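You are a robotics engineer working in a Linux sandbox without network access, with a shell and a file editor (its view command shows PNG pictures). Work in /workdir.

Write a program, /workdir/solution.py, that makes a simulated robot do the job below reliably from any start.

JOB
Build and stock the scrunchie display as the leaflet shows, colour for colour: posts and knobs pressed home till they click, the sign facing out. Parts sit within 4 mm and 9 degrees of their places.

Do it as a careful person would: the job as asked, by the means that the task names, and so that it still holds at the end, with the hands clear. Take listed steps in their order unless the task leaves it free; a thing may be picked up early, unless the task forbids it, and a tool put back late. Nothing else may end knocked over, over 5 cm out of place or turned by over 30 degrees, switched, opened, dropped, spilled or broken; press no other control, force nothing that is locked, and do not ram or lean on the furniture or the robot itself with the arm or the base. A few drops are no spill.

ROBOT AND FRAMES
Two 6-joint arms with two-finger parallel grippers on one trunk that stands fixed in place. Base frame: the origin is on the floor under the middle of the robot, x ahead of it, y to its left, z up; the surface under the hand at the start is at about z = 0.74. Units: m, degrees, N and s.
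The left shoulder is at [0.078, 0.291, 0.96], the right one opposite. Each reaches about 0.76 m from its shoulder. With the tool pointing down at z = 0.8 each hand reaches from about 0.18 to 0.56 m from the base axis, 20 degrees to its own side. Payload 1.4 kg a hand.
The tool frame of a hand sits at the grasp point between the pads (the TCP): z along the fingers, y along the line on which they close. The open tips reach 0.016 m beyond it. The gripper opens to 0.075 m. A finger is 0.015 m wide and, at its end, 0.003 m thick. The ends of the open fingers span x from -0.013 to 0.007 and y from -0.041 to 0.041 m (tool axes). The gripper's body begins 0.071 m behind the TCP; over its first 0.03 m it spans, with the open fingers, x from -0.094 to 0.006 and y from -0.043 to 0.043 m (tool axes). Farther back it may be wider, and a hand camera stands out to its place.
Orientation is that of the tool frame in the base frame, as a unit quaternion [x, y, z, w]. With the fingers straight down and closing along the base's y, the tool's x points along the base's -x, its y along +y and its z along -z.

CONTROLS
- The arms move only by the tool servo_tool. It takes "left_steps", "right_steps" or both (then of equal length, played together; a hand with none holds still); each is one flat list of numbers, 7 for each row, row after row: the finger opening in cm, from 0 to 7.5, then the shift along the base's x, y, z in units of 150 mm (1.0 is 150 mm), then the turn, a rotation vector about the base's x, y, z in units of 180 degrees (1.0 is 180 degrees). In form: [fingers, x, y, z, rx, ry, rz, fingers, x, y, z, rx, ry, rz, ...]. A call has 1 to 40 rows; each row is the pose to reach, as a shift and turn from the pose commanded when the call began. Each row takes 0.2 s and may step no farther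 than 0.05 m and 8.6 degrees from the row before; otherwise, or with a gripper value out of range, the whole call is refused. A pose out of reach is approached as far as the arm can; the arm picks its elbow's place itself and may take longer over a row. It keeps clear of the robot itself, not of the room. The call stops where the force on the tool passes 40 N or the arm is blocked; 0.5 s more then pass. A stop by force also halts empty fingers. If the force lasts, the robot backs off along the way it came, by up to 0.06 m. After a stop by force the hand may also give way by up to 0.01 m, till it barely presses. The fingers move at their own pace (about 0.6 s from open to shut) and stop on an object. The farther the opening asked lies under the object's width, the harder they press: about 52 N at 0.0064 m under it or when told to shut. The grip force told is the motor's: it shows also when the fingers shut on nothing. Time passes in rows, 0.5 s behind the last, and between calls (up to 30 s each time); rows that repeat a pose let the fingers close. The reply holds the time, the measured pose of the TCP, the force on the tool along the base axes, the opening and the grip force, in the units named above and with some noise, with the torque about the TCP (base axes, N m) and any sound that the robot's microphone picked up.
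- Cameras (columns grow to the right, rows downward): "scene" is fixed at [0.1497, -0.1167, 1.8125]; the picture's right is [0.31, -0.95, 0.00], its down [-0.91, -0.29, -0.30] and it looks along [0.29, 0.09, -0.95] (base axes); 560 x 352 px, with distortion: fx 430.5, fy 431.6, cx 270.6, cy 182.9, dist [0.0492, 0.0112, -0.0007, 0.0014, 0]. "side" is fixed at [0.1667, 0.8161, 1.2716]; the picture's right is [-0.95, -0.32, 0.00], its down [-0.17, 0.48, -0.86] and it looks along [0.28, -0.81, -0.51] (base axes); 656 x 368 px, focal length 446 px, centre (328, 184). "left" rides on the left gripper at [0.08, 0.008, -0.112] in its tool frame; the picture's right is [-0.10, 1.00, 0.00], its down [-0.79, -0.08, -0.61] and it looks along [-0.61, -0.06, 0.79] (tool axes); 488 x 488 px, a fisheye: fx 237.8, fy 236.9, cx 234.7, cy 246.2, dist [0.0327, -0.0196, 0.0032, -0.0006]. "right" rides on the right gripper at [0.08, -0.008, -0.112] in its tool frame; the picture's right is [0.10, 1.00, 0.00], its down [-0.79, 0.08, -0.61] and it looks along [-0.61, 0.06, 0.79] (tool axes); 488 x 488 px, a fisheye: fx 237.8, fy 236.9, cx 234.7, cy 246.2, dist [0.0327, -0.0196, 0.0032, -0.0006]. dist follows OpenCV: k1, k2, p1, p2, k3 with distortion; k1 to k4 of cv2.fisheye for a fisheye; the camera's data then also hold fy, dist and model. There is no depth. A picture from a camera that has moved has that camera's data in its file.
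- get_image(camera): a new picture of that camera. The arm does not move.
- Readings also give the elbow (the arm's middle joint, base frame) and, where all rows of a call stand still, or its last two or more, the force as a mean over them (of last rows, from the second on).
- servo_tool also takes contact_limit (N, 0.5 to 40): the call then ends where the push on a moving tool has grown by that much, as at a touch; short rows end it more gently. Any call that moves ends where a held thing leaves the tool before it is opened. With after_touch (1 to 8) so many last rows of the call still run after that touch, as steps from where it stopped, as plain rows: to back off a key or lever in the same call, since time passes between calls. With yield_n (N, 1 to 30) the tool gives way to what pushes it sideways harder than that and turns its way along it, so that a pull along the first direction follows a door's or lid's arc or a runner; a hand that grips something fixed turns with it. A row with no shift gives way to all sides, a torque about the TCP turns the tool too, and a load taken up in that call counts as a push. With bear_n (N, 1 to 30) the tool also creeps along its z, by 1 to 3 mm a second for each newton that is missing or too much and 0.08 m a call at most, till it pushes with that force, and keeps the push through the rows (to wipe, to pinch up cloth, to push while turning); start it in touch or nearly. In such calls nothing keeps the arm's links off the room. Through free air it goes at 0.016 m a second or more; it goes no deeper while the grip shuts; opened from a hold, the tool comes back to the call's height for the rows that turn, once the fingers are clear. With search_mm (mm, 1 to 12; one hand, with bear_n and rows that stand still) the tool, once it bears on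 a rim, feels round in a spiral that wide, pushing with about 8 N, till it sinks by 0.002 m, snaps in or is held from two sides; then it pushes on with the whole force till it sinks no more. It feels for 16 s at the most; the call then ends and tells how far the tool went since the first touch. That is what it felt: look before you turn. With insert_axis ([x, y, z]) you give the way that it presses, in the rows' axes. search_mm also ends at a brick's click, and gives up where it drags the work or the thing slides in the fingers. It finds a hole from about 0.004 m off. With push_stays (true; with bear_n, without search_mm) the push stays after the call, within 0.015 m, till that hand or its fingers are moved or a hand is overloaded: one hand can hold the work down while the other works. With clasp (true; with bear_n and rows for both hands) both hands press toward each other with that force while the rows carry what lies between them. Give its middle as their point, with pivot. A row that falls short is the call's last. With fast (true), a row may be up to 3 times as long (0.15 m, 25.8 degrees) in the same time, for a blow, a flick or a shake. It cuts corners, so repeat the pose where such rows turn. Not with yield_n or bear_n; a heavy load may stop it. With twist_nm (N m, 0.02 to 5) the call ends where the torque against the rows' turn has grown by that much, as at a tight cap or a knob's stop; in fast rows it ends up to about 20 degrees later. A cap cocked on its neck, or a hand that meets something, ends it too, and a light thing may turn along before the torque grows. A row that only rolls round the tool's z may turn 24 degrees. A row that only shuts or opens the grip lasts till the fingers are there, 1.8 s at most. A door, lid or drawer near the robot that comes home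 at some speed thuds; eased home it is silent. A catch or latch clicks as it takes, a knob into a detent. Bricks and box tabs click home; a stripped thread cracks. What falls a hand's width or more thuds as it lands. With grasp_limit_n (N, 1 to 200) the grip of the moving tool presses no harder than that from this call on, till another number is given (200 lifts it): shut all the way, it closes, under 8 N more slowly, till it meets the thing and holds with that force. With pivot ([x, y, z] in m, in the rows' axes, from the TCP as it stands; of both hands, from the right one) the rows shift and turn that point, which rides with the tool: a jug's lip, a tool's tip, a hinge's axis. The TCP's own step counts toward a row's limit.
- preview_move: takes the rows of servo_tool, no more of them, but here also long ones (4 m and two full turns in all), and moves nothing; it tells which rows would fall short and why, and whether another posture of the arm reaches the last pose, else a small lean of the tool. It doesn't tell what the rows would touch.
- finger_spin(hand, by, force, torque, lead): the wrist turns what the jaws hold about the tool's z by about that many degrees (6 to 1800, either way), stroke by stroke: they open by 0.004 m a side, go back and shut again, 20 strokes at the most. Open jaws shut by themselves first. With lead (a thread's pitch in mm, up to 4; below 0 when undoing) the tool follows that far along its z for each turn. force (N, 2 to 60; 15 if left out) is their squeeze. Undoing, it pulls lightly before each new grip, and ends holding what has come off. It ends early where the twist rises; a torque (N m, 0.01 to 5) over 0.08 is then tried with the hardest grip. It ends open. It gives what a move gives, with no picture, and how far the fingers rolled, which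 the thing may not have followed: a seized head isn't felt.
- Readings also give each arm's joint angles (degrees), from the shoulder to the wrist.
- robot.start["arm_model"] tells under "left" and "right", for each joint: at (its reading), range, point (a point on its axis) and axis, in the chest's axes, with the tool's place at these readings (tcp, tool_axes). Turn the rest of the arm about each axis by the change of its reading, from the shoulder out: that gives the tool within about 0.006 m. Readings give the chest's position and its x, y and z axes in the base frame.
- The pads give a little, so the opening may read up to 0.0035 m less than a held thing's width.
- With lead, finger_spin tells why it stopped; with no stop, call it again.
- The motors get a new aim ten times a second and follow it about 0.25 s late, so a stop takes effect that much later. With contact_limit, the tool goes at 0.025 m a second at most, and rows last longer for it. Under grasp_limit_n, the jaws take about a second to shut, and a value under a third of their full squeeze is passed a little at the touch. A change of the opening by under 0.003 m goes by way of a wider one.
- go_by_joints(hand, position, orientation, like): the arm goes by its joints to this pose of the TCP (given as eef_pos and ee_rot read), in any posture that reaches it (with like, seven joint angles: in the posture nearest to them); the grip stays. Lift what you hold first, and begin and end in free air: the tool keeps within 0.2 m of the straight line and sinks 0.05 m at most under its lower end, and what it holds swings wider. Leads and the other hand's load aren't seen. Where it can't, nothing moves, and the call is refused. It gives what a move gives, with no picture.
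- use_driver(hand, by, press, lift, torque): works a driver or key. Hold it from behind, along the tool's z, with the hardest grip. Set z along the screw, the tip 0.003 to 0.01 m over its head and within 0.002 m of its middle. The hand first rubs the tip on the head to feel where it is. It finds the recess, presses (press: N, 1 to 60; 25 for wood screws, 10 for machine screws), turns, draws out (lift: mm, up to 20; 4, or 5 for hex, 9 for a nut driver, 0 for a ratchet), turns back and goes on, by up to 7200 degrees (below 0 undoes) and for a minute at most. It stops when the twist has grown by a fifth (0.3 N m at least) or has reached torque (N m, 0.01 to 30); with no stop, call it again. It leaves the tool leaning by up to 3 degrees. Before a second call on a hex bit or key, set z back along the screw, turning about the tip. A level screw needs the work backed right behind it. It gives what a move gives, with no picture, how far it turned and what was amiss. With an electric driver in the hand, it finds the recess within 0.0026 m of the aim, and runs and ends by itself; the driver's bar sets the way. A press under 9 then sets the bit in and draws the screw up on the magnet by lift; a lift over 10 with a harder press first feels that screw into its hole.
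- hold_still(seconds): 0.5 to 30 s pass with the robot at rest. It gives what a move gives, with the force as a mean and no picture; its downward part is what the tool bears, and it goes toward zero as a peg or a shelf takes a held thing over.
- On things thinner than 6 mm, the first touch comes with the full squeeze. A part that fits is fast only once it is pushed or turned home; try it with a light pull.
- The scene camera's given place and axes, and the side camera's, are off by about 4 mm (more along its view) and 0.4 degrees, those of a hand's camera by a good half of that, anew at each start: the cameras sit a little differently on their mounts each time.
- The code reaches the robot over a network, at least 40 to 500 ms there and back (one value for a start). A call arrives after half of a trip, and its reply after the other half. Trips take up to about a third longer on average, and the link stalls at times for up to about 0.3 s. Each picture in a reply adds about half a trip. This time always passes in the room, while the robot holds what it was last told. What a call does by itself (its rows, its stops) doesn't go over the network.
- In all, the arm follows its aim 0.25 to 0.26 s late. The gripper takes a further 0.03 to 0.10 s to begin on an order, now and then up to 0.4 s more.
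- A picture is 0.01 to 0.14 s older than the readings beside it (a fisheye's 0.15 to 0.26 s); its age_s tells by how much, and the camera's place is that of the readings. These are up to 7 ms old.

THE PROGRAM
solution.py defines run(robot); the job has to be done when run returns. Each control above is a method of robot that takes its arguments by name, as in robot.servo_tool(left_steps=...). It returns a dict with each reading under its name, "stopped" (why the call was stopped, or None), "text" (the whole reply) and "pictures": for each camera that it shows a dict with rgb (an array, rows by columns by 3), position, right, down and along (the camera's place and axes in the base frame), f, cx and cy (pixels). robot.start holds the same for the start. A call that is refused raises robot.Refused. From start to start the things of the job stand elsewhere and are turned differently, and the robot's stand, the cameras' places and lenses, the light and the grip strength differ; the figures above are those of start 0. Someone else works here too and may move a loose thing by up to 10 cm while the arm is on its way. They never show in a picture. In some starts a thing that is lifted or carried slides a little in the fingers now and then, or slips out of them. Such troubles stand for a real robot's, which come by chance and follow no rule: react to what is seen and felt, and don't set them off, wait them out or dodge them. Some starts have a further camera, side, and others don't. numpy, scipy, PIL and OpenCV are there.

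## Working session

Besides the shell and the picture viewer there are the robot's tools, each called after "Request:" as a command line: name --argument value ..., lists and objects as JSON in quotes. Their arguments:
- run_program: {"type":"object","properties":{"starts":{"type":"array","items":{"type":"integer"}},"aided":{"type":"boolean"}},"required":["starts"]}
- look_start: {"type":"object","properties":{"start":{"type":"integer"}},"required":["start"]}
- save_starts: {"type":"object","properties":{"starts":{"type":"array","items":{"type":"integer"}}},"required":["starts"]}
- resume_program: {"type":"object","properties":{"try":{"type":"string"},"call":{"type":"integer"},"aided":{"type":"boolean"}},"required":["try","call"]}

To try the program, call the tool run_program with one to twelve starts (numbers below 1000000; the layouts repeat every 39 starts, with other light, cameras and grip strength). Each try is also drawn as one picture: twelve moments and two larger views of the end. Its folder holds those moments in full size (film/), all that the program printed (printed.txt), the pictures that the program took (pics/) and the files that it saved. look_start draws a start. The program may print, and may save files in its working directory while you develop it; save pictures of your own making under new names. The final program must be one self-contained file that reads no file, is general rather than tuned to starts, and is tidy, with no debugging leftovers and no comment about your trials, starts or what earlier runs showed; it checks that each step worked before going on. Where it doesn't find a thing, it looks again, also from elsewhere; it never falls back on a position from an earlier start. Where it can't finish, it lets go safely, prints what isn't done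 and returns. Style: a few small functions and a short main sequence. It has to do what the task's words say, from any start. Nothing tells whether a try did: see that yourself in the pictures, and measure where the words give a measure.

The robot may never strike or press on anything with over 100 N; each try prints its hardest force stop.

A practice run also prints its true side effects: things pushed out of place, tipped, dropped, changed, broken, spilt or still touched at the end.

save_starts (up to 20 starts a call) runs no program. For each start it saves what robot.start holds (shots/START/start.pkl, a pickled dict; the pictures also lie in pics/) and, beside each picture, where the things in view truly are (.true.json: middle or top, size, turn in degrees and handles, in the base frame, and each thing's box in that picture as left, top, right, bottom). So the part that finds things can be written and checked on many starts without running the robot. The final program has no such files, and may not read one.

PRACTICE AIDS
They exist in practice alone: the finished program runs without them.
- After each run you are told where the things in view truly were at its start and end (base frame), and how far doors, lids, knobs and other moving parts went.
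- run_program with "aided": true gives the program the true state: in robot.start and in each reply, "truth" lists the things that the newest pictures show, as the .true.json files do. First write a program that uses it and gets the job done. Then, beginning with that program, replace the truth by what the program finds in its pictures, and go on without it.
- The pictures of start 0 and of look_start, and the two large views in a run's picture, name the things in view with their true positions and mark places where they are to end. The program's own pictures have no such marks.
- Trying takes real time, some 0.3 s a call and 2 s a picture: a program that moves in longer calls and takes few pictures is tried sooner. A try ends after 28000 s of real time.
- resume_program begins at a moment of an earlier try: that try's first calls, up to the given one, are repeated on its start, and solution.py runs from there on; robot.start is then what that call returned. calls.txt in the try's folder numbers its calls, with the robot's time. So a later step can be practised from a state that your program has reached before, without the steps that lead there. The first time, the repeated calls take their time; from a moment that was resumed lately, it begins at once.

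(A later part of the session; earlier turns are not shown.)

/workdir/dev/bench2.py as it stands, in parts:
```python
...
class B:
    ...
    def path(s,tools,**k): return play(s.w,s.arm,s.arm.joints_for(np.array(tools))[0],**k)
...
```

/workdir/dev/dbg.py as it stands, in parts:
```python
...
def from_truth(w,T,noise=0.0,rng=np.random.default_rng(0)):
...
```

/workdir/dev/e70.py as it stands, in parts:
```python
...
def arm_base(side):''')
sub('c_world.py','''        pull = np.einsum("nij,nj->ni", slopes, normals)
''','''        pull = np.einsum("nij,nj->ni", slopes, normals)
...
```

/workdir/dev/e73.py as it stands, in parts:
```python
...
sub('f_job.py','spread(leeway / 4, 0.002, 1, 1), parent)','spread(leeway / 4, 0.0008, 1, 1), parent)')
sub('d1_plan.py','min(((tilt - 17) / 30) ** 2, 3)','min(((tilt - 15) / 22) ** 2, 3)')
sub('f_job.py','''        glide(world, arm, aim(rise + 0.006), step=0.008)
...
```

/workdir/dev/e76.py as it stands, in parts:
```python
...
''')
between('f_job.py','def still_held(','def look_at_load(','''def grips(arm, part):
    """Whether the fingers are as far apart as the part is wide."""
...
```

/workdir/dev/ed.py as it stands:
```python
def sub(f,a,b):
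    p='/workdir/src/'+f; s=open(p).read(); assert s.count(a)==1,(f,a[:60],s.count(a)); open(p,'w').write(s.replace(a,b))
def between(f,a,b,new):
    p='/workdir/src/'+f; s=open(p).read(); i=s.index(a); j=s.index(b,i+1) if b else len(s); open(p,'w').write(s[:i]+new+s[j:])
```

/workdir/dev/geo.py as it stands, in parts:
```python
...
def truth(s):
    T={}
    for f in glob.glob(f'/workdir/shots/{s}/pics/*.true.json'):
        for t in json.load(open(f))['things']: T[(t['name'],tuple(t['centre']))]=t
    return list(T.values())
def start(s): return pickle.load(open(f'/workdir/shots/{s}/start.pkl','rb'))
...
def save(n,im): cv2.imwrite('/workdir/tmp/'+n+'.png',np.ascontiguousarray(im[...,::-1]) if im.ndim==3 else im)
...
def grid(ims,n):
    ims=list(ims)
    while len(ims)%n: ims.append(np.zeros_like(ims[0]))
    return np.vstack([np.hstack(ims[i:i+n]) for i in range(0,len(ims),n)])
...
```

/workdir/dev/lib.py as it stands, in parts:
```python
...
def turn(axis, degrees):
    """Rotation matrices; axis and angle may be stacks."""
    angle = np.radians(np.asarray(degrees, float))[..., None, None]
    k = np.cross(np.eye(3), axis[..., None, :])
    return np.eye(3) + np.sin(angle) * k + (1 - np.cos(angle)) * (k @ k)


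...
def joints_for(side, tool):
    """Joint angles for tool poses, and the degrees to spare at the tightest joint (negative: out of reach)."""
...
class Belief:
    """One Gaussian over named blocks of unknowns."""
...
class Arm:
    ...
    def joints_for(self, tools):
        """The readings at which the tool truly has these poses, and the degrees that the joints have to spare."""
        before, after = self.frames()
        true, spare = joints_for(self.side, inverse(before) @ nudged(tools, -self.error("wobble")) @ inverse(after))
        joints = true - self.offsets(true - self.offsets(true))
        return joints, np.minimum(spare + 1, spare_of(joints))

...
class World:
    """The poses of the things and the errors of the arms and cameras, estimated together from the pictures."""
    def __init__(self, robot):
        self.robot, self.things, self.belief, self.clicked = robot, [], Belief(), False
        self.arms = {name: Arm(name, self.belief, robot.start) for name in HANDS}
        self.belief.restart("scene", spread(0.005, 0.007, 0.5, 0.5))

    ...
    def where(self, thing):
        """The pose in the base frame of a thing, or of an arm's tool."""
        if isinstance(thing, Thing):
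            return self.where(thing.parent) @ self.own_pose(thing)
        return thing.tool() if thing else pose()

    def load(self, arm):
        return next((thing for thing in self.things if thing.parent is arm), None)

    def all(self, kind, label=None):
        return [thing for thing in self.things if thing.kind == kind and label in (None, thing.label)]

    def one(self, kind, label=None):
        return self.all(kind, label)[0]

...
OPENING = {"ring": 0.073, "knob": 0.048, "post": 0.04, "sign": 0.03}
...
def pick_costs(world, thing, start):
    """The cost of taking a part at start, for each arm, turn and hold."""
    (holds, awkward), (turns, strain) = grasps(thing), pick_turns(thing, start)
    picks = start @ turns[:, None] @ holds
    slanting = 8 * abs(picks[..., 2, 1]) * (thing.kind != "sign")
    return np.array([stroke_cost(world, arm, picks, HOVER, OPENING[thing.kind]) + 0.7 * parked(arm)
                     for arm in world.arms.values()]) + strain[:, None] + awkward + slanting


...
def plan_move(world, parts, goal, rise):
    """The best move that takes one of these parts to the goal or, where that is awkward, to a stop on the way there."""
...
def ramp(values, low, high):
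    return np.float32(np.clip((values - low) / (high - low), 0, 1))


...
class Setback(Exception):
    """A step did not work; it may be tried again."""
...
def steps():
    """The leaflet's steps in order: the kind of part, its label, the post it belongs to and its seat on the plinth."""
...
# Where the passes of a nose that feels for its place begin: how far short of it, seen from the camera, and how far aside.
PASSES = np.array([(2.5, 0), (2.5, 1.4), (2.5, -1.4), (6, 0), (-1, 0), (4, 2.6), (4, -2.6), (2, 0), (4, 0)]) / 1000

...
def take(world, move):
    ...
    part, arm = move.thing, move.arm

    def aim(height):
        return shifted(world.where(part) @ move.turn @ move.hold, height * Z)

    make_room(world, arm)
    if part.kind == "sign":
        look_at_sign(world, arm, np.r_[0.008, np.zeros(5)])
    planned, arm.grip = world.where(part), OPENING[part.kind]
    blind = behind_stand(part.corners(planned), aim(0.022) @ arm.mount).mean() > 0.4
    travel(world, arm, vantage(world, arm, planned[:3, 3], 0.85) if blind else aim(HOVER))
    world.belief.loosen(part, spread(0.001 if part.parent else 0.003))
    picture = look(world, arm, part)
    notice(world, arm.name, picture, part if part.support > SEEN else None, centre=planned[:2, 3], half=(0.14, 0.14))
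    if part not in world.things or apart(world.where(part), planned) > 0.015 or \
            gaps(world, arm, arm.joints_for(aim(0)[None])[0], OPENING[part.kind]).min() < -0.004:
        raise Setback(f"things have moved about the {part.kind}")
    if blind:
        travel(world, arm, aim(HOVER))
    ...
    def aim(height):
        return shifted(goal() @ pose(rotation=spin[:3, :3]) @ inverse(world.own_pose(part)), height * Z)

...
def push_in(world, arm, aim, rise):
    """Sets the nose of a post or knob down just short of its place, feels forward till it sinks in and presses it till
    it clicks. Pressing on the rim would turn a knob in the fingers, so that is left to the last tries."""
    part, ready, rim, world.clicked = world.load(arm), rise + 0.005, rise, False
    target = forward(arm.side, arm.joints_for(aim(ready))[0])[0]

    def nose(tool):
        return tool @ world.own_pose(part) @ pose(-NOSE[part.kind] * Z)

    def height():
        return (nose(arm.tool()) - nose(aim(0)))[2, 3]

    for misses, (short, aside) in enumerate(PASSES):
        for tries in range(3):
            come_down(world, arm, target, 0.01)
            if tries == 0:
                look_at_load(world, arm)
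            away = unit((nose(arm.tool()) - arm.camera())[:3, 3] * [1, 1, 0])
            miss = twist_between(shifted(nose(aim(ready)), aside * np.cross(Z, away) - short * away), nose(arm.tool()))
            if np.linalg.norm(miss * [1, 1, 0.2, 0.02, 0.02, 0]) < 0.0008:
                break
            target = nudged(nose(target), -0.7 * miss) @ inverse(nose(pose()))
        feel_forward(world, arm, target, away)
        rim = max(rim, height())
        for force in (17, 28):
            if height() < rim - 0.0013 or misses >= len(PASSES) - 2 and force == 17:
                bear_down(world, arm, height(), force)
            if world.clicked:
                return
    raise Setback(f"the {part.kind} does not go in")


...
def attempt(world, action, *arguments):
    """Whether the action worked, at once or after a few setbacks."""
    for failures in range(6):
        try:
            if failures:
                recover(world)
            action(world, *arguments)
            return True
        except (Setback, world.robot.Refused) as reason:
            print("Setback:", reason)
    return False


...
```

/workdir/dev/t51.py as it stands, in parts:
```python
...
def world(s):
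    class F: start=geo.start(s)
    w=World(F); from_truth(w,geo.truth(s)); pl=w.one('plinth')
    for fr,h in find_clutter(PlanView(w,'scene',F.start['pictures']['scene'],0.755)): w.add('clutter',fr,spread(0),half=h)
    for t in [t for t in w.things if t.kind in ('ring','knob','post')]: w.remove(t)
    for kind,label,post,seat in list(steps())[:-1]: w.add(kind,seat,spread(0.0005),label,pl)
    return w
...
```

```bash
cd /workdir/runs; awk '$1>=166' 038_start5/trace.txt | grep -v " mat " | cut -c1-210; grep -h "contact_limit" 032_start6?/trace.txt 029_start35/trace.txt 036_start107/trace.txt | cut -c1-190 | sed 's/stopped//' | tail -18
```

```text
166 come_down [0.  0.6 3.7] rot [-0.1  0.1  0.2] pass 0
168     left  kno 0.86/0.5 [-0.1  0.   0. ][ 0. -0.  0.] err [4.2 1.4 1.5] tilt 1/0
168     left  kno 0.86/0.5 [-0.1  0.1  0.1][ 0. -0.  0.] err [4.2 1.4 1.5] tilt 1/0
169 come_down [-1.1  1.2  4.8] rot [-0.   0.2 -0.2] pass 0
170 come_down [-2.3  1.5  4.3] rot [ 0.   0.1 -0. ] pass 0
171 feel_forward [-1.7  2.2 -6.7] rot [-0.3 -0.9  0.4] pass 0
172   servo left {'contact_limit': 17} stopped the commanded pose now lies on the  heard None w 0.0252 F [-1.6, 1.2, 0.5] []
172 bear_down [-2.   2.2 -6.9] rot [-0.3 -0.8  0.3] pass 0
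173   servo left {'contact_limit': 28} stopped the commanded pose now lies on the  heard None w 0.0252 F [-2.8, 1.3, 1.0] []
173 bear_down [-2.5  2.4 -7.2] rot [-0.6 -1.1  0.4] pass 0
174 come_down [-2.4  2.9  1.6] rot [ 0.5  0.7 -0. ] pass 1
176     left  kno 0.86/0.5 [-0.1 -0.   0. ][-0.  0.  0.] err [5.1 1.4 0.9] tilt 3/1
176     left  kno 0.86/0.5 [-0.1 -0.  -0. ][-0.  0. -0.] err [5.1 1.4 0.8] tilt 3/1
177 come_down [-0.5  1.9  3.3] rot [0.4 0.3 0.1] pass 1
178 come_down [-2.3  3.   4.3] rot [ 0.4  0.3 -0.3] pass 1
179   servo left {} stopped  heard snap w 0.0252 F [2.8, -0.6, 2.3] []
179 feel_forward [-1.5  1.8 -7.8] rot [-0.9 -0.7  0.2] pass 1
180   servo left {'contact_limit': 17} stopped the commanded pose now lies on the  heard None w 0.0252 F [-1.0, 0.0, -0.2] []
180 bear_down [-1.7  1.5 -7.6] rot [-0.7 -0.3 -0.1] pass 1
184     left  kno 0.85/1.0 [-0.1  0.4 -0.1][ 0. -0.  0.] err [ 6.8  0.2 -0.1] tilt 0/0
565   servo right {'contact_limit': 17}   heard snap w 0.0258 F [2.9, 0.8, 10.9] []
591   servo right {'contact_limit': 17}   heard snap w 0.0252 F [-0.4, -0.4, 11.7] []
618   servo right {'contact_limit': 17}   heard snap w 0.0256 F [-0.5, -0.8, 15.1] []
 53   servo left {'contact_limit': 17}  the commanded pose now lies on the  heard snap w 0.0139 F [2.3, -1.6, -2.3] []
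 78   servo left {'contact_limit': 17}  the commanded pose now lies on the  heard snap w 0.0139 F [0.1, -0.5, -2.0] []
102   servo left {'contact_limit': 17}  the commanded pose now lies on the  heard snap w 0.0139 F [1.1, 0.1, -0.6] []
452   servo left {'contact_limit': 17}  the commanded pose now lies on the  heard snap w 0.0252 F [-8.1, -0.2, -0.1] []
476   servo left {'contact_limit': 17}   heard snap w 0.0255 F [-2.2, 1.7, 13.9] []
507   servo right {'contact_limit': 17}   heard snap w 0.0252 F [-3.1, -4.0, 12.7] []
 55   servo left {'contact_limit': 17}  the commanded pose now lies on the  heard snap w 0.014 F [-2.0, 1.1, 1.1] []
 82   servo left {'contact_limit': 17}  the commanded pose now lies on the  heard snap w 0.0142 F [-0.8, 0.9, -1.3] []
108   servo left {'contact_limit': 17}  the commanded pose now lies on the  heard snap w 0.014 F [-0.1, 0.6, -1.1] []
429   servo right {'contact_limit': 17}  the commanded pose now lies on the  heard None w 0.0254 F [3.2, 2.1, 1.1] []
430   servo right {'contact_limit': 28}   heard snap w 0.0252 F [-5.9, -2.2, 26.2] []
455   servo right {'contact_limit': 17}   heard snap w 0.0255 F [1.8, 0.8, 12.3] []
480   servo right {'contact_limit': 17}   heard snap w 0.0256 F [-0.9, -0.3, 12.2] []
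122   servo left {'contact_limit': 17}  the commanded pose now lies on the  heard snap w 0.0139 F [1.4, -0.3, -2.1] []
232   servo left {'contact_limit': 17}  the commanded pose now lies on the  heard snap w 0.0254 F [0.2, -0.9, -0.5] []
```

```bash
cd /workdir/dev; export OMP_NUM_THREADS=1 OPENBLAS_NUM_THREADS=1; python - <<'E'
from ed import *
sub('f_job.py','''    part, ready, rim, world.clicked = world.load(arm), rise + 0.005, rise, False
''','''    part, ready, rim, misses, world.clicked = world.load(arm), rise + 0.005, rise, 0, False
''')
sub('f_job.py','''    for misses, (short, aside) in enumerate(PASSES):
''','''    for passes_left in range(len(PASSES), 0, -1):
        short, aside = PASSES[misses]
''')
sub('f_job.py','misses >= len(PASSES) - 2 and force == 17','passes_left <= 2 and force == 17')
sub('f_job.py','''            if world.clicked:
                return
    raise Setback(f"the {part.kind} does not go in")''','''            if world.clicked:
                return
        misses += int(height() > rim - 0.004)
    raise Setback(f"the {part.kind} does not go in")''')
sub('f_job.py','[(2.5, 0), (2.5, 1.4), (2.5, -1.4), (6, 0), (-1, 0), (4, 2.6), (4, -2.6), (2, 0), (4, 0)]','[(3, 0), (3, 1.3), (3, -1.3), (6, 0), (0, 0), (4, 2.5), (4, -2.5), (2, 0), (5, 0)]')
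sub('c_world.py','''        self.robot, self.things, self.belief, self.clicked = robot, [], Belief(), False
''','''        self.robot, self.things, self.belief = robot, [], Belief()
        self.clicked, self.grasps_tried = False, []
''')
sub('d1_plan.py','''    """The cost of taking a part at start, for each arm, turn and hold."""''','''    """The cost of taking a part at start, for each arm, turn and hold. What has just been tried in vain costs more."""''')
sub('d1_plan.py','''    slanting = 8 * abs(picks[..., 2, 1]) * (thing.kind != "sign")
''','''    slanting = 8 * abs(picks[..., 2, 1]) * (thing.kind != "sign")
    stale = sum(3 * ramp(np.linalg.norm((picks - tool) * [1, 1, 1, 25], axis=(2, 3)), 0.9, 0.3) for tool in world.grasps_tried)
''')
sub('d1_plan.py','+ awkward + slanting','+ awkward + slanting + stale')
sub('f_job.py','''    planned, arm.grip = world.where(part), OPENING[part.kind]
''','''    planned, arm.grip = world.where(part), OPENING[part.kind]
    world.grasps_tried.append(aim(0))
''')
sub('f_job.py','''    """Whether the action worked, at once or after a few setbacks."""
''','''    """Whether the action worked, at once or after a few setbacks."""
    world.grasps_tried.clear()
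''')
E
python build.py; sed -n '/^def push_in/,/^def touch_down/p' lib.py; echo "import sys; sys.path.insert(0,'/workdir/dev'); from full import run" > ../solution.py; python - <<'E'
from dbg import *
class F: start=geo.start(0)
w=World(F); from_truth(w,geo.truth(0)); k=w.all('knob')[0]; goal=w.where(w.one('plinth'))@list(steps())[14][3]
for i in range(4):
    m=plan_move(w,[k],goal,0.03); t=w.where(k)@m.turn@m.hold; w.grasps_tried.append(t); print(round(m.cost,1),m.arm.name,m.arm.joints_for(t[None])[0].round())
E
```

```text
def push_in(world, arm, aim, rise):
    """Sets the nose of a post or knob down just short of its place, feels forward till it sinks in and presses it till
    it clicks. Pressing on the rim would turn a knob in the fingers, so that is left to the last tries."""
    part, ready, rim, misses, world.clicked = world.load(arm), rise + 0.005, rise, 0, False
    target = forward(arm.side, arm.joints_for(aim(ready))[0])[0]

    def nose(tool):
        return tool @ world.own_pose(part) @ pose(-NOSE[part.kind] * Z)

    def height():
        return (nose(arm.tool()) - nose(aim(0)))[2, 3]

    for passes_left in range(len(PASSES), 0, -1):
        short, aside = PASSES[misses]
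        for tries in range(3):
            come_down(world, arm, target, 0.01)
            if tries == 0:
                look_at_load(world, arm)
            away = unit((nose(arm.tool()) - arm.camera())[:3, 3] * [1, 1, 0])
            miss = twist_between(shifted(nose(aim(ready)), aside * np.cross(Z, away) - short * away), nose(arm.tool()))
            if np.linalg.norm(miss * [1, 1, 0.2, 0.02, 0.02, 0]) < 0.0008:
                break
            target = nudged(nose(target), -0.7 * miss) @ inverse(nose(pose()))
        feel_forward(world, arm, target, away)
        rim = max(rim, height())
        for force in (17, 28):
            if height() < rim - 0.0013 or passes_left <= 2 and force == 17:
                bear_down(world, arm, height(), force)
            if world.clicked:
                return
        misses += int(height() > rim - 0.004)
    raise Setback(f"the {part.kind} does not go in")


def touch_down(world, arm, tool):
2.6 right [[-14.  23. 139. -12.  88.  -4.]]
2.9 right [[ -8.  25. 134.  -2. 110.  38.]]
3.0 right [[-20.  26. 132.   2.  68. -46.]]
3.4 right [[ -5.  32. 119.  26. 120.  84.]]
```

Request:
run_program --starts '[119,153]'

```text
start 119: the program ran to its end; ended at 1095 s after 565 calls; force stops 1, the hardest at 40 N; side effects: none; picture: runs/039_start119/film.png
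truly, at the start (base frame, m): display plinth middle [0.427, 0.06, 0.766], turned 104.0 degrees; pink sample scrunchie middle [0.408, 0.381, 0.762], turned -21.0 degrees; green sample scrunchie middle [0.515, -0.22, 0.762], turned 82.0 degrees; green sample scrunchie middle [0.269, 0.161, 0.762], turned -99.0 degrees; cream sample scrunchie middle [0.348, -0.339, 0.759], turned -25.0 degrees; pink sample scrunchie middle [0.529, 0.358, 0.762], turned 166.0 degrees; gold sample scrunchie middle [0.374, -0.161, 0.762], turned 19.0 degrees; gold sample scrunchie middle [0.269, 0.402, 0.758], turned 55.0 degrees; green sample scrunchie middle [0.591, -0.271, 0.762], turned 100.0 degrees; cream sample scrunchie middle [0.579, 0.221, 0.762], turned -148.0 degrees; name sign middle [0.567, -0.095, 0.778], turned -90.0 degrees; short post middle [0.567, 0.07, 0.79], turned -90.0 degrees; post knob middle [0.293, -0.074, 0.764], turned 115.0 degrees; tall post middle [0.567, 0.01, 0.81], turned -90.0 degrees; post knob middle [0.446, -0.126, 0.764], turned 1.0 degrees; medium post middle [0.567, 0.13, 0.8], turned -90.0 degrees
truly, at the end (base frame, m): display plinth middle [0.427, 0.06, 0.766], turned 104.0 degrees; pink sample scrunchie middle [0.43, -0.021, 0.79], turned -76.0 degrees; green sample scrunchie middle [0.431, -0.022, 0.809], turned 96.0 degrees; green sample scrunchie middle [0.411, 0.055, 0.79], turned -76.0 degrees; cream sample scrunchie middle [0.413, 0.056, 0.809], turned 107.0 degrees; pink sample scrunchie middle [0.411, 0.057, 0.829], turned 120.0 degrees; gold sample scrunchie middle [0.411, 0.057, 0.848], turned 34.0 degrees; gold sample scrunchie middle [0.392, 0.135, 0.79], turned -99.0 degrees; green sample scrunchie middle [0.393, 0.134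, 0.809], turned 124.0 degrees; cream sample scrunchie middle [0.393, 0.133, 0.829], turned -164.0 degrees; name sign middle [0.463, 0.068, 0.792], turned 104.0 degrees; short post middle [0.43, -0.022, 0.798], turned -113.0 degrees; post knob middle [0.393, 0.134, 0.857], turned 109.0 degrees; tall post middle [0.412, 0.056, 0.818], turned -95.0 degrees; post knob middle [0.43, -0.022, 0.837], turned 25.0 degrees; medium post middle [0.393, 0.134, 0.808], turned -97.0 degrees
calls 565 real 1825

start 153: the program ran to its end; ended at 1291 s after 636 calls; force stops 0; side effects: none; picture: runs/039_start153/film.png
truly, at the start (base frame, m): display plinth middle [0.398, -0.063, 0.766], turned -92.0 degrees; pink sample scrunchie middle [0.332, 0.268, 0.762], turned -21.0 degrees; green sample scrunchie middle [0.503, -0.323, 0.762], turned -121.0 degrees; green sample scrunchie middle [0.422, 0.14, 0.762], turned 4.0 degrees; cream sample scrunchie middle [0.326, -0.36, 0.762], turned -35.0 degrees; pink sample scrunchie middle [0.419, 0.299, 0.758], turned 106.0 degrees; gold sample scrunchie middle [0.283, -0.185, 0.762], turned 67.0 degrees; gold sample scrunchie middle [0.292, 0.141, 0.762], turned 67.0 degrees; green sample scrunchie middle [0.289, -0.448, 0.756], turned 169.0 degrees; cream sample scrunchie middle [0.275, 0.046, 0.762], turned -81.0 degrees; name sign middle [0.567, -0.195, 0.778], turned -90.0 degrees; short post middle [0.567, -0.03, 0.79], turned -90.0 degrees; post knob middle [0.491, -0.1, 0.764], turned 155.0 degrees; tall post middle [0.567, -0.09, 0.81], turned -90.0 degrees; post knob middle [0.531, -0.448, 0.753], turned 142.0 degrees; medium post middle [0.567, 0.03, 0.8], turned -90.0 degrees
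truly, at the end (base frame, m): display plinth middle [0.397, -0.063, 0.766], turned -92.0 degrees; pink sample scrunchie middle [0.415, 0.016, 0.79], turned -90.0 degrees; green sample scrunchie middle [0.416, 0.015, 0.809], turned -72.0 degrees; green sample scrunchie middle [0.411, -0.143, 0.809], turned -8.0 degrees; cream sample scrunchie middle [0.412, -0.064, 0.809], turned 3.0 degrees; pink sample scrunchie middle [0.414, -0.063, 0.829], turned -27.0 degrees; gold sample scrunchie middle [0.412, -0.063, 0.848], turned 103.0 degrees; gold sample scrunchie middle [0.411, -0.144, 0.79], turned -2.0 degrees; green sample scrunchie middle [0.413, -0.063, 0.79], turned -51.0 degrees; cream sample scrunchie middle [0.41, -0.143, 0.829], turned -62.0 degrees; name sign middle [0.36, -0.062, 0.792], turned -92.0 degrees; short post middle [0.416, 0.016, 0.798], turned -119.0 degrees; post knob middle [0.413, -0.064, 0.877], turned 173.0 degrees; tall post middle [0.413, -0.064, 0.818], turned -94.0 degrees; post knob middle [0.416, 0.016, 0.837], turned -66.0 degrees; medium post middle [0.41, -0.144, 0.808], turned -91.0 degrees
391 Setback: the left arm does not get there
calls 636 real 2229
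```

```bash
cd /workdir/runs; for r in 039_start119 039_start153; do grep "plan_move [pks]\|bear_down\|PRINT\|feel_forward \[\|MISS\|stopped .* heard\|text" $r/trace.txt | grep -v "grasp_limit\|contact_limit" | sed 's/ rot \[[^]]*\]//; s/feel_forward/ff/; s/plan_move//' | tr -s ' ' | cut -c1-230| head -50; done
```

```text
 34 post short at [0.562 0.071 0.772] cost 2.7 left tilt 45 direct
 56 ff [ 3.4 -4.2 0.1] pass 0
 61 ff [ 3.7 -2.1 0.4] pass 1
 67 ff [-2.5 -1.1 -2.3] pass 2
 68 bear_down [ -1.5 -1.1 -16.7] pass 2
 72 post tall at [0.562 0.011 0.772] cost 1.7 left tilt 35 direct
 95 ff [ 2.7 -1.8 -0.1] pass 0
100 ff [ 3.6 -1.1 0.1] pass 1
105 ff [ 0.1 -1.3 -1.1] pass 2
111 ff [ 2.3 -0.2 0.2] pass 3
117 ff [-1.4 -0.3 -7.2] pass 4
118 bear_down [ -1. -1.6 -17.2] pass 4
122 post medium at [0.562 0.131 0.772] cost 1.7 left tilt 35 direct
143 ff [-1.4 0.4 -7.1] pass 0
144 bear_down [ -0.7 -0.2 -17.5] pass 0
291 MISS arrive [ 3. -1. 6.] j [ 3. 52. 80. 18. 91. 0.] dj [ 0.1 -0.3 -0.9 0.8 0.7 0.1] F [0.3, 0.1, 4.8]
292 MISS arrive [ 4. -2. 8.] j [ 3. 52. 81. 17. 91. 0.] dj [ 0. -0.7 -0.5 0.3 0.8 0.1] F [-2.0, 0.2, 4.8]
426 knob None at [ 0.44 -0.125 0.763] cost 3.5 right tilt 15 direct
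445 ff [-0.3 -0.5 -8.4] pass 0
446 bear_down [ 0.4 -0.2 -10.2] pass 0
450 knob None at [ 0.432 -0.315 0.763] cost 4.0 right tilt 30 direct
469 ff [ 0.1 -0.3 -8.1] pass 0
470 bear_down [-0.3 0.8 -9.8] pass 0
474 knob None at [ 0.287 -0.073 0.763] cost 4.1 right tilt 30 direct
481 servo right {} stopped adings are from after the stop); th heard None w 0.0485 F [0.0, -0.2, 0.5] []
482 text ['stops so far: 1, the hardest at 40 N']
483 text ['stops so far: 1, the hardest at 40 N']
484 text ['stops so far: 1, the hardest at 40 N']
487 text ['stops so far: 1, the hardest at 40 N']
490 text ['stops so far: 1, the hardest at 40 N']
493 text ['stops so far: 1, the hardest at 40 N']
494 text ['stops so far: 1, the hardest at 40 N']
495 text ['stops so far: 1, the hardest at 40 N']
495 ff [-0.2 -0.1 -6. ] pass 0
496 text ['stops so far: 1, the hardest at 40 N']
497 text ['stops so far: 1, the hardest at 40 N']
497 bear_down [ -1.6 1.6 -10.4] pass 0
498 text ['stops so far: 1, the hardest at 40 N']
499 text ['stops so far: 1, the hardest at 40 N']
501 sign None at [ 0.561 -0.093 0.778] cost 8.9 right tilt 30 relay
502 text ['stops so far: 1, the hardest at 40 N']
502 MISS travel [-0. -1. -6.] j [22. 37. 92. 23. 89. -4.] dj [ 0.1 0.9 -0.3 0.1 0.3 -0.4] F [-0.4, 0.7, 0.3]
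503 text ['stops so far: 1, the hardest at 40 N']
506 text ['stops so far: 1, the hardest at 40 N']
509 text ['stops so far: 1, the hardest at 40 N']
509 MISS take [-1. -0. -7.] j [ 17. 61. 51. 54. 62. -74.] dj [ 0.2 0.3 0.8 -1. 0.6 -0.2] F [2.0, 0.9, 1.1]
512 text ['stops so far: 1, the hardest at 40 N']
513 text ['stops so far: 1, the hardest at 40 N']
514 text ['stops so far: 1, the hardest at 40 N']
515 text ['stops so far: 1, the hardest at 40 N']
 25 MISS travel [-3. -0. -6.] j [ 36. 30. 81. 66. 91. -28.] dj [ 0.2 0.3 1. -0.7 -0. 0.1] F [0.2, 0.3, -1.1]
 34 post short at [ 0.568 -0.041 0.772] cost 2.8 left tilt 45 direct
 54 ff [-1.5 0.1 -7. ] pass 0
 55 bear_down [ -1.1 -1.5 -17.6] pass 0
 59 post tall at [ 0.568 -0.101 0.772] cost 1.9 left tilt 45 direct
 80 ff [ 3.3 -2.3 -0.1] pass 0
 85 ff [ 0.2 -0.6 -0.8] pass 1
 91 ff [ 2.5 -2.2 0.2] pass 2
 97 ff [ 2.2 -0.2 0.4] pass 3
103 ff [ 0.1 1. -8.5] pass 4
104 bear_down [ 0.1 -0.4 -16.9] pass 4
108 post medium at [0.568 0.02 0.772] cost 1.8 left tilt 35 direct
116 MISS arrive [-3. 2. -7.] j [29. 51. 75. 17. 90. -3.] dj [-0.1 0.5 0.4 0.1 -0.1 -0. ] F [1.6, -1.1, -1.2]
130 ff [-2.9 -0.6 -9.6] pass 0
131 bear_down [ -2.9 -0.4 -16.7] pass 0
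144 MISS arrive [-6. 1. 1.] j [ 8. 15. 142. 6. 90. -5.] dj [-0. -0.4 -0.2 2.2 -0. -0.5] F [-3.3, 0.9, 10.8]
145 MISS arrive [-7. 2. 2.] j [ 8. 15. 142. 6. 90. -5.] dj [-0.1 -0.5 -0.3 2.7 -0.1 -0.6] F [-1.5, 1.2, 10.3]
239 MISS travel [-5. 1. -5.] j [44. 42. 71. 49. 90. -4.] dj [ 0.6 -0.2 1.3 -0.7 0.5 0.4] F [0.7, 0.7, 0.2]
380 MISS arrive [ 4. -4. 14.] j [48. 33. 92. 18. 95. 2.] dj [-0. -1.3 -0.5 -0.1 0.2 -0.1] F [-3.9, 5.3, 3.4]
381 MISS arrive [ 5. -5. 18.] j [48. 33. 92. 18. 95. 3.] dj [ 0.1 -1.7 -0.5 -0.4 0.3 0. ] F [-3.1, 3.8, 5.3]
382 MISS arrive [ 7. -6. 21.] j [48. 33. 91. 18. 95. 2.] dj [ 0. -1.7 -1.1 -0.1 0.4 -0.1] F [-2.8, 2.0, 6.2]
385 text ["left hand out of reach, approached as far as the arm can: row 1 (row 1: the arm can't take that pose from this posture; short by 0.0 m and 4.0 degrees)"]
389 MISS travel [-13. 11. -30.] j [ -6. 9. 107. 40. 91. -8.] dj [-2. -1.2 8.3 -6.6 -1. -1.8] F [0.3, 0.6, -0.3]
390 MISS travel [ -9. 10. -29.] j [-60. -5. 115. 58. 89. -17.] dj [-2.8 1.6 5.2 -6.1 -0.6 -2.8] F [2.2, 0.3, -0.4]
391 MISS travel [-10. 12. -27.] j [-60. -5. 114. 58. 89. -18.] dj [-3.3 1.6 4.7 -6.1 -1. -3.2] F [-0.5, 0.2, -1.1]
391 PRINT Setback: the left arm does not get there
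433 knob None at [ 0.533 -0.459 0.752] cost 27.8 right tilt -85 relay
441 MISS arrive [-3. -2. 5.] j [-10. 60. 65. 52. 97. -84.] dj [-0.1 -1.4 1.6 -0.5 0.6 -0.1] F [-3.0, 0.1, 1.7]
442 MISS arrive [-4. -3. 7.] j [-10. 61. 64. 53. 97. -84.] dj [-0.1 -1.2 0.8 0.5 0.9 -0.1] F [-1.0, -0.1, 2.4]
443 MISS arrive [-4. -4. 8.] j [-10. 61. 64. 53. 97. -84.] dj [-0.1 -1. 0.2 1.3 1.2 0.1] F [-4.1, 0.9, 2.7]
470 knob None at [ 0.296 -0.311 0.764] cost 6.0 right tilt 42 direct
508 knob None at [ 0.373 -0.27 0.763] cost 3.8 right tilt 15 direct
528 ff [ 0. -0.3 -7.8] pass 0
530 bear_down [ 0.1 0.2 -10. ] pass 0
534 knob None at [ 0.494 -0.109 0.764] cost 4.0 right tilt 15 direct
535 MISS travel [-5. -2. -9.] j [26. 45. 80. 38. 95. 16.] dj [ 0.2 -0.1 2.2 -1.7 0.2 0.1] F [-0.2, 1.1, 1.2]
538 MISS take [-4. -3. -7.] j [26. 47. 82. 33. 95. 16.] dj [-0.2 -0.1 1.8 -1.5 -0.3 0.1] F [0.1, 0.2, 0.6]
546 MISS take [-1. -3. -6.] j [26. 47. 80. 37. 95. 15.] dj [-0.2 0.7 0.3 -0.4 -0. -0.2] F [-3.5, -1.4, -0.1]
556 ff [-1.1 0.1 -8.5] pass 0
557 bear_down [-1.3 1. -9.7] pass 0
561 knob None at [ 0.457 -0.473 0.751] cost 4.2 right tilt 15 direct
573 MISS travel [-1. -1. -6.] j [ 25. 21. 99. 43. 87. -13.] dj [-0.1 0.8 0.2 -0. -0.1 -0.4] F [0.7, 1.0, -0.9]
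581 ff [-0.6 -1. -8.2] pass 0
582 bear_down [-1.2 0.1 -9.3] pass 0
583 bear_down [-1.1 0.9 -9.9] pass 0
588 ff [-0.3 -1.2 -8.5] pass 0
589 bear_down [-0.9 -0. -9.1] pass 0
590 bear_down [-0.5 0.1 -9.9] pass 0
595 ff [-0.2 -1.3 -6.3] pass 0
596 bear_down [ 0.2 -0.1 -9.7] pass 0
```

```bash
cd /workdir/dev; cat > ends.py <<'E'
# end pictures (scene crop about the plinth + last hand pictures) of runs
import sys; sys.path.insert(0,'/workdir/dev')
from geo import *
ims=[]
for r in sys.argv[1:]:
    F=[f for f in sorted(glob.glob(f'/workdir/runs/{r}/pics/*.png')) if 'scene' not in f]
    im=cv2.resize(cv2.imread(F[-1])[40:360,84:404,::-1],(420,420),interpolation=cv2.INTER_CUBIC)[::-1,::-1].copy()
    cv2.putText(im,r,(5,20),0,0.6,(255,0,0),2); ims.append(im)
save('a',grid(ims,min(4,len(ims))))
E
python ends.py 039_start119 039_start153
```

```text
(no output)
```

View /workdir/tmp/a.png

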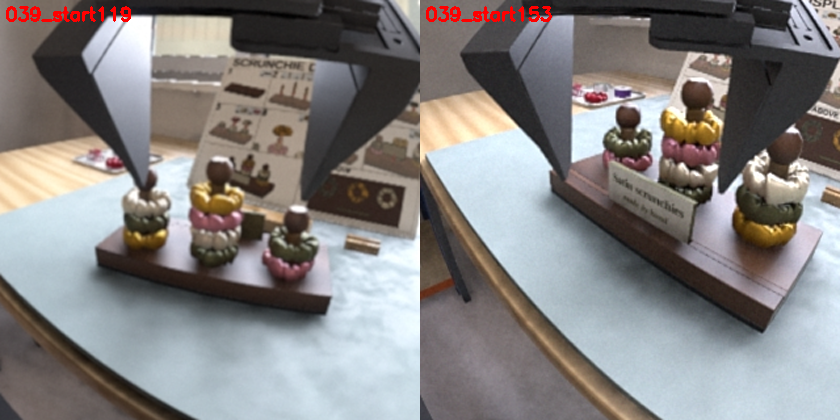

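```bash
cd /workdir; ls; wc -l src/*.py dev/lib.py; cat src/e1_move.py
```

```text
bak
dev
pics
runs
shots
solution.py
src
start0
tmp
   174 src/a_geom.py
   181 src/b_vision.py
   265 src/c_world.py
   214 src/d1_plan.py
   144 src/d2_find.py
   148 src/e1_move.py
   218 src/e2_watch.py
   361 src/f_job.py
  1705 dev/lib.py
  3410 total


# ---------------------------------------------------------------- moving

class Setback(Exception):
    """A step did not work; it may be tried again."""


def play(world, arm, path, **options):
    """Runs one row for each set of joint angles, leading every joint by what its friction holds it back."""
    last, start = arm.joints, arm.command
    lead, rows = joints_for(arm.side, start)[0] - last, []
    for joints in path:
        lead, last = np.clip(lead + 8 * (joints - last), -FRICTION, FRICTION), joints
        before, arm.command = arm.command, forward(arm.side, joints + lead)[0]
        way = twist_between(before, arm.command)
        count = 1 + int(np.max(np.linalg.norm(way.reshape(2, 3), axis=1) / [0.048, 0.145]))
        for k in range(1, count + 1):
            step = twist_between(start, nudged(before, way * k / count))
            rows += [100 * arm.grip, *step[:3] / 0.15, *step[3:] / np.pi]
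    return servo(world, arm, rows, **options)


def servo(world, arm, rows, **options):
    reply = world.call("servo_tool", **{arm.name + "_steps": [float(value) for value in rows]}, **options)
    fell_short = "out of reach" in reply["text"] and apart(arm.command, arm.read_tool) > 0.008
    if reply["stopped"] or fell_short or "commanded pose is now the measured" in reply["text"]:
        arm.command = arm.read_tool
    return reply


def stay(world, arm, count=1, **options):
    return servo(world, arm, [100 * arm.grip, 0, 0, 0, 0, 0, 0] * count, **options)


def set_grip(world, arm, opening, **options):
    arm.grip = opening
    return stay(world, arm, 2, **options)


def glide(world, arm, *goals, step=0.015, **options):
    """Goes in straight lines through the goals, and slows down before each."""
    tools = [arm.tool()]
    for goal in goals:
        start, way = tools[-1], twist_between(tools[-1], goal)
        count = 1 + int(max(np.linalg.norm(way[:3]) / step, np.linalg.norm(way[3:]) / 0.08))
        tools += [nudged(start, way * min(1, k / (count + 0.3))) for k in range(1, count + 3)]
    return play(world, arm, arm.joints_for(np.array(tools[1:]))[0], **options)


def arrive(world, arm, goal, tolerance=0.0015, tries=3):
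    """Takes out what the joints' friction has left between the tool and its goal."""
    aim = goal
    for _ in range(tries):
        miss = twist_between(arm.tool(), goal)
        if np.linalg.norm(miss * [1, 1, 0.7, 0.05, 0.05, 0.05]) < tolerance:
            return
        aim = nudged(aim, 0.7 * miss)
        glide(world, arm, aim)


def come_down(world, arm, target, height):
    """Comes down by height to where the readings should be target, with every joint arriving from the same side
    each time, so that what friction leaves of a miss is the same each time too."""
    path = joints_for(arm.side, pose(np.arange(height, -0.001, -0.0025)[:, None] * Z) @ target)[0]
    aside = path[0] + np.where(path[0] - path[-1] < -0.001, -0.5, 0.5)
    play(world, arm, [(arm.joints + path[0]) / 2, path[0], aside, aside, *path, path[-1]])


def feel_forward(world, arm, start, way):
    """From where the readings are start, bears lightly on what lies 5 mm below and creeps along way and back."""
    share = np.linspace(0, 1, 16)[:, None]
    shifts = np.vstack([-0.0025 * Z, 0.0035 * np.sin(1.5 * np.pi * share) * way - (0.006 + 0.009 * share) * Z])
    path = joints_for(arm.side, pose(shifts) @ start)[0]
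    play(world, arm, [*path, path[-1]])


def bear_down(world, arm, depth, force):
    """Goes straight down by depth, pushes there till the push has grown by force, and eases off again."""
    drops = np.arange(1, min(38, (depth + 0.002 * force) / 0.003)) * 0.003
    if not play(world, arm, joints_for(arm.side, pose(-drops[:, None] * Z) @ arm.read_tool)[0], contact_limit=force)["stopped"]:
        play(world, arm, [arm.joints])


def joint_line(arm, start, end):
    """Evenly spaced joint angles from start to end, close enough to be rows."""
    tools = forward(arm.side, np.linspace(start, end, 9))[0]
    pace = max(np.max(abs(np.linalg.norm(twist_between(a, b).reshape(2, 3), axis=1)) / [0.034, 0.11])
               for a, b in zip(tools, tools[1:]))
    return np.linspace(start, end, 2 + int(8 * pace))[1:]


def route(world, arm, goal):
    """Joint angles along a short way to the goal that keeps well clear of everything."""
    def raised(tool, height):
        """The tool goes straight up while that is comfortable, and the shoulder lifts it the rest of the way."""
        lifts = np.linspace(0, max(0, height - tool[2, 3]), 12)
        joints, spare = arm.joints_for(pose(lifts[:, None] * Z) @ tool)
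        last = np.flatnonzero(spare >= min(6, spare[0]))[-1]
        joints[last, 1] -= np.degrees((lifts[-1] - lifts[last]) / np.linalg.norm((tool[:3, 3] - arm_base(arm.side))[:2]))
        return np.clip(joints[last], JOINT_LOW + [2, 2, 10, 2, 2, 2], JOINT_HIGH - 2)

    start, ways = arm.tool(), []
    for height in (0, 0.83, 0.86, 0.89, 0.92, 0.95, 0.98, 1.02, 1.06):
        stops = [arm.joints, raised(start, height), raised(goal, height), raised(goal, 0)]
        way = np.vstack([joint_line(arm, a, b) for a, b in zip(stops, stops[1:])])
        fine = np.vstack([way, (way[1:] + way[:-1]) / 2])
        room = gaps(world, arm, fine, max(arm.opening, arm.grip), world.load(arm)).min(1)
        places = arm.tools_at(fine)[:, :3, 3]
        away = np.min([np.linalg.norm((places - end[:3, 3])[:, :2], axis=1) for end in (start, goal)], 0)
        ways.append((np.min(room - np.minimum(0.4 * away, 0.025)), way))
        if ways[-1][0] > 0:
            break
    margin, way = max(ways, key=lambda entry: entry[0])
    if margin < -0.02:
        raise Setback("no free way for the arm")
    return way


def travel(world, arm, goal):
    """Goes through free air to the goal; where a row has fallen short, the way is planned anew from there."""
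    for _ in range(3):
        way = route(world, arm, goal)
        for part in np.array_split(way, 1 + len(way) // 24):
            if stopped := play(world, arm, [*part, *[part[-1]] * 3])["stopped"]:
                raise Setback(f"the {arm.name} arm stopped on its way: {stopped}")
            if apart(arm.read_tool, forward(arm.side, part[-1])[0]) > 0.03:
                break
        else:
            return
    raise Setback(f"the {arm.name} arm does not get there")


def lift_clear(world, arm):
    """Goes straight up till the hand and what it holds are free of everything."""
    tools = pose(np.arange(0.02, 0.12, 0.01)[:, None] * Z) @ arm.tool()
    joints, spare = arm.joints_for(tools)
    room = np.minimum(gaps(world, arm, joints, arm.opening, world.load(arm)).min(1), 0.008)
    glide(world, arm, tools[np.argmax(room + np.minimum(spare - 3, 0))])


def park(world, arm):
    if not parked(arm):
        travel(world, arm, parking(arm))


def make_room(world, arm):
    park(world, next(other for other in world.arms.values() if other is not arm))
```

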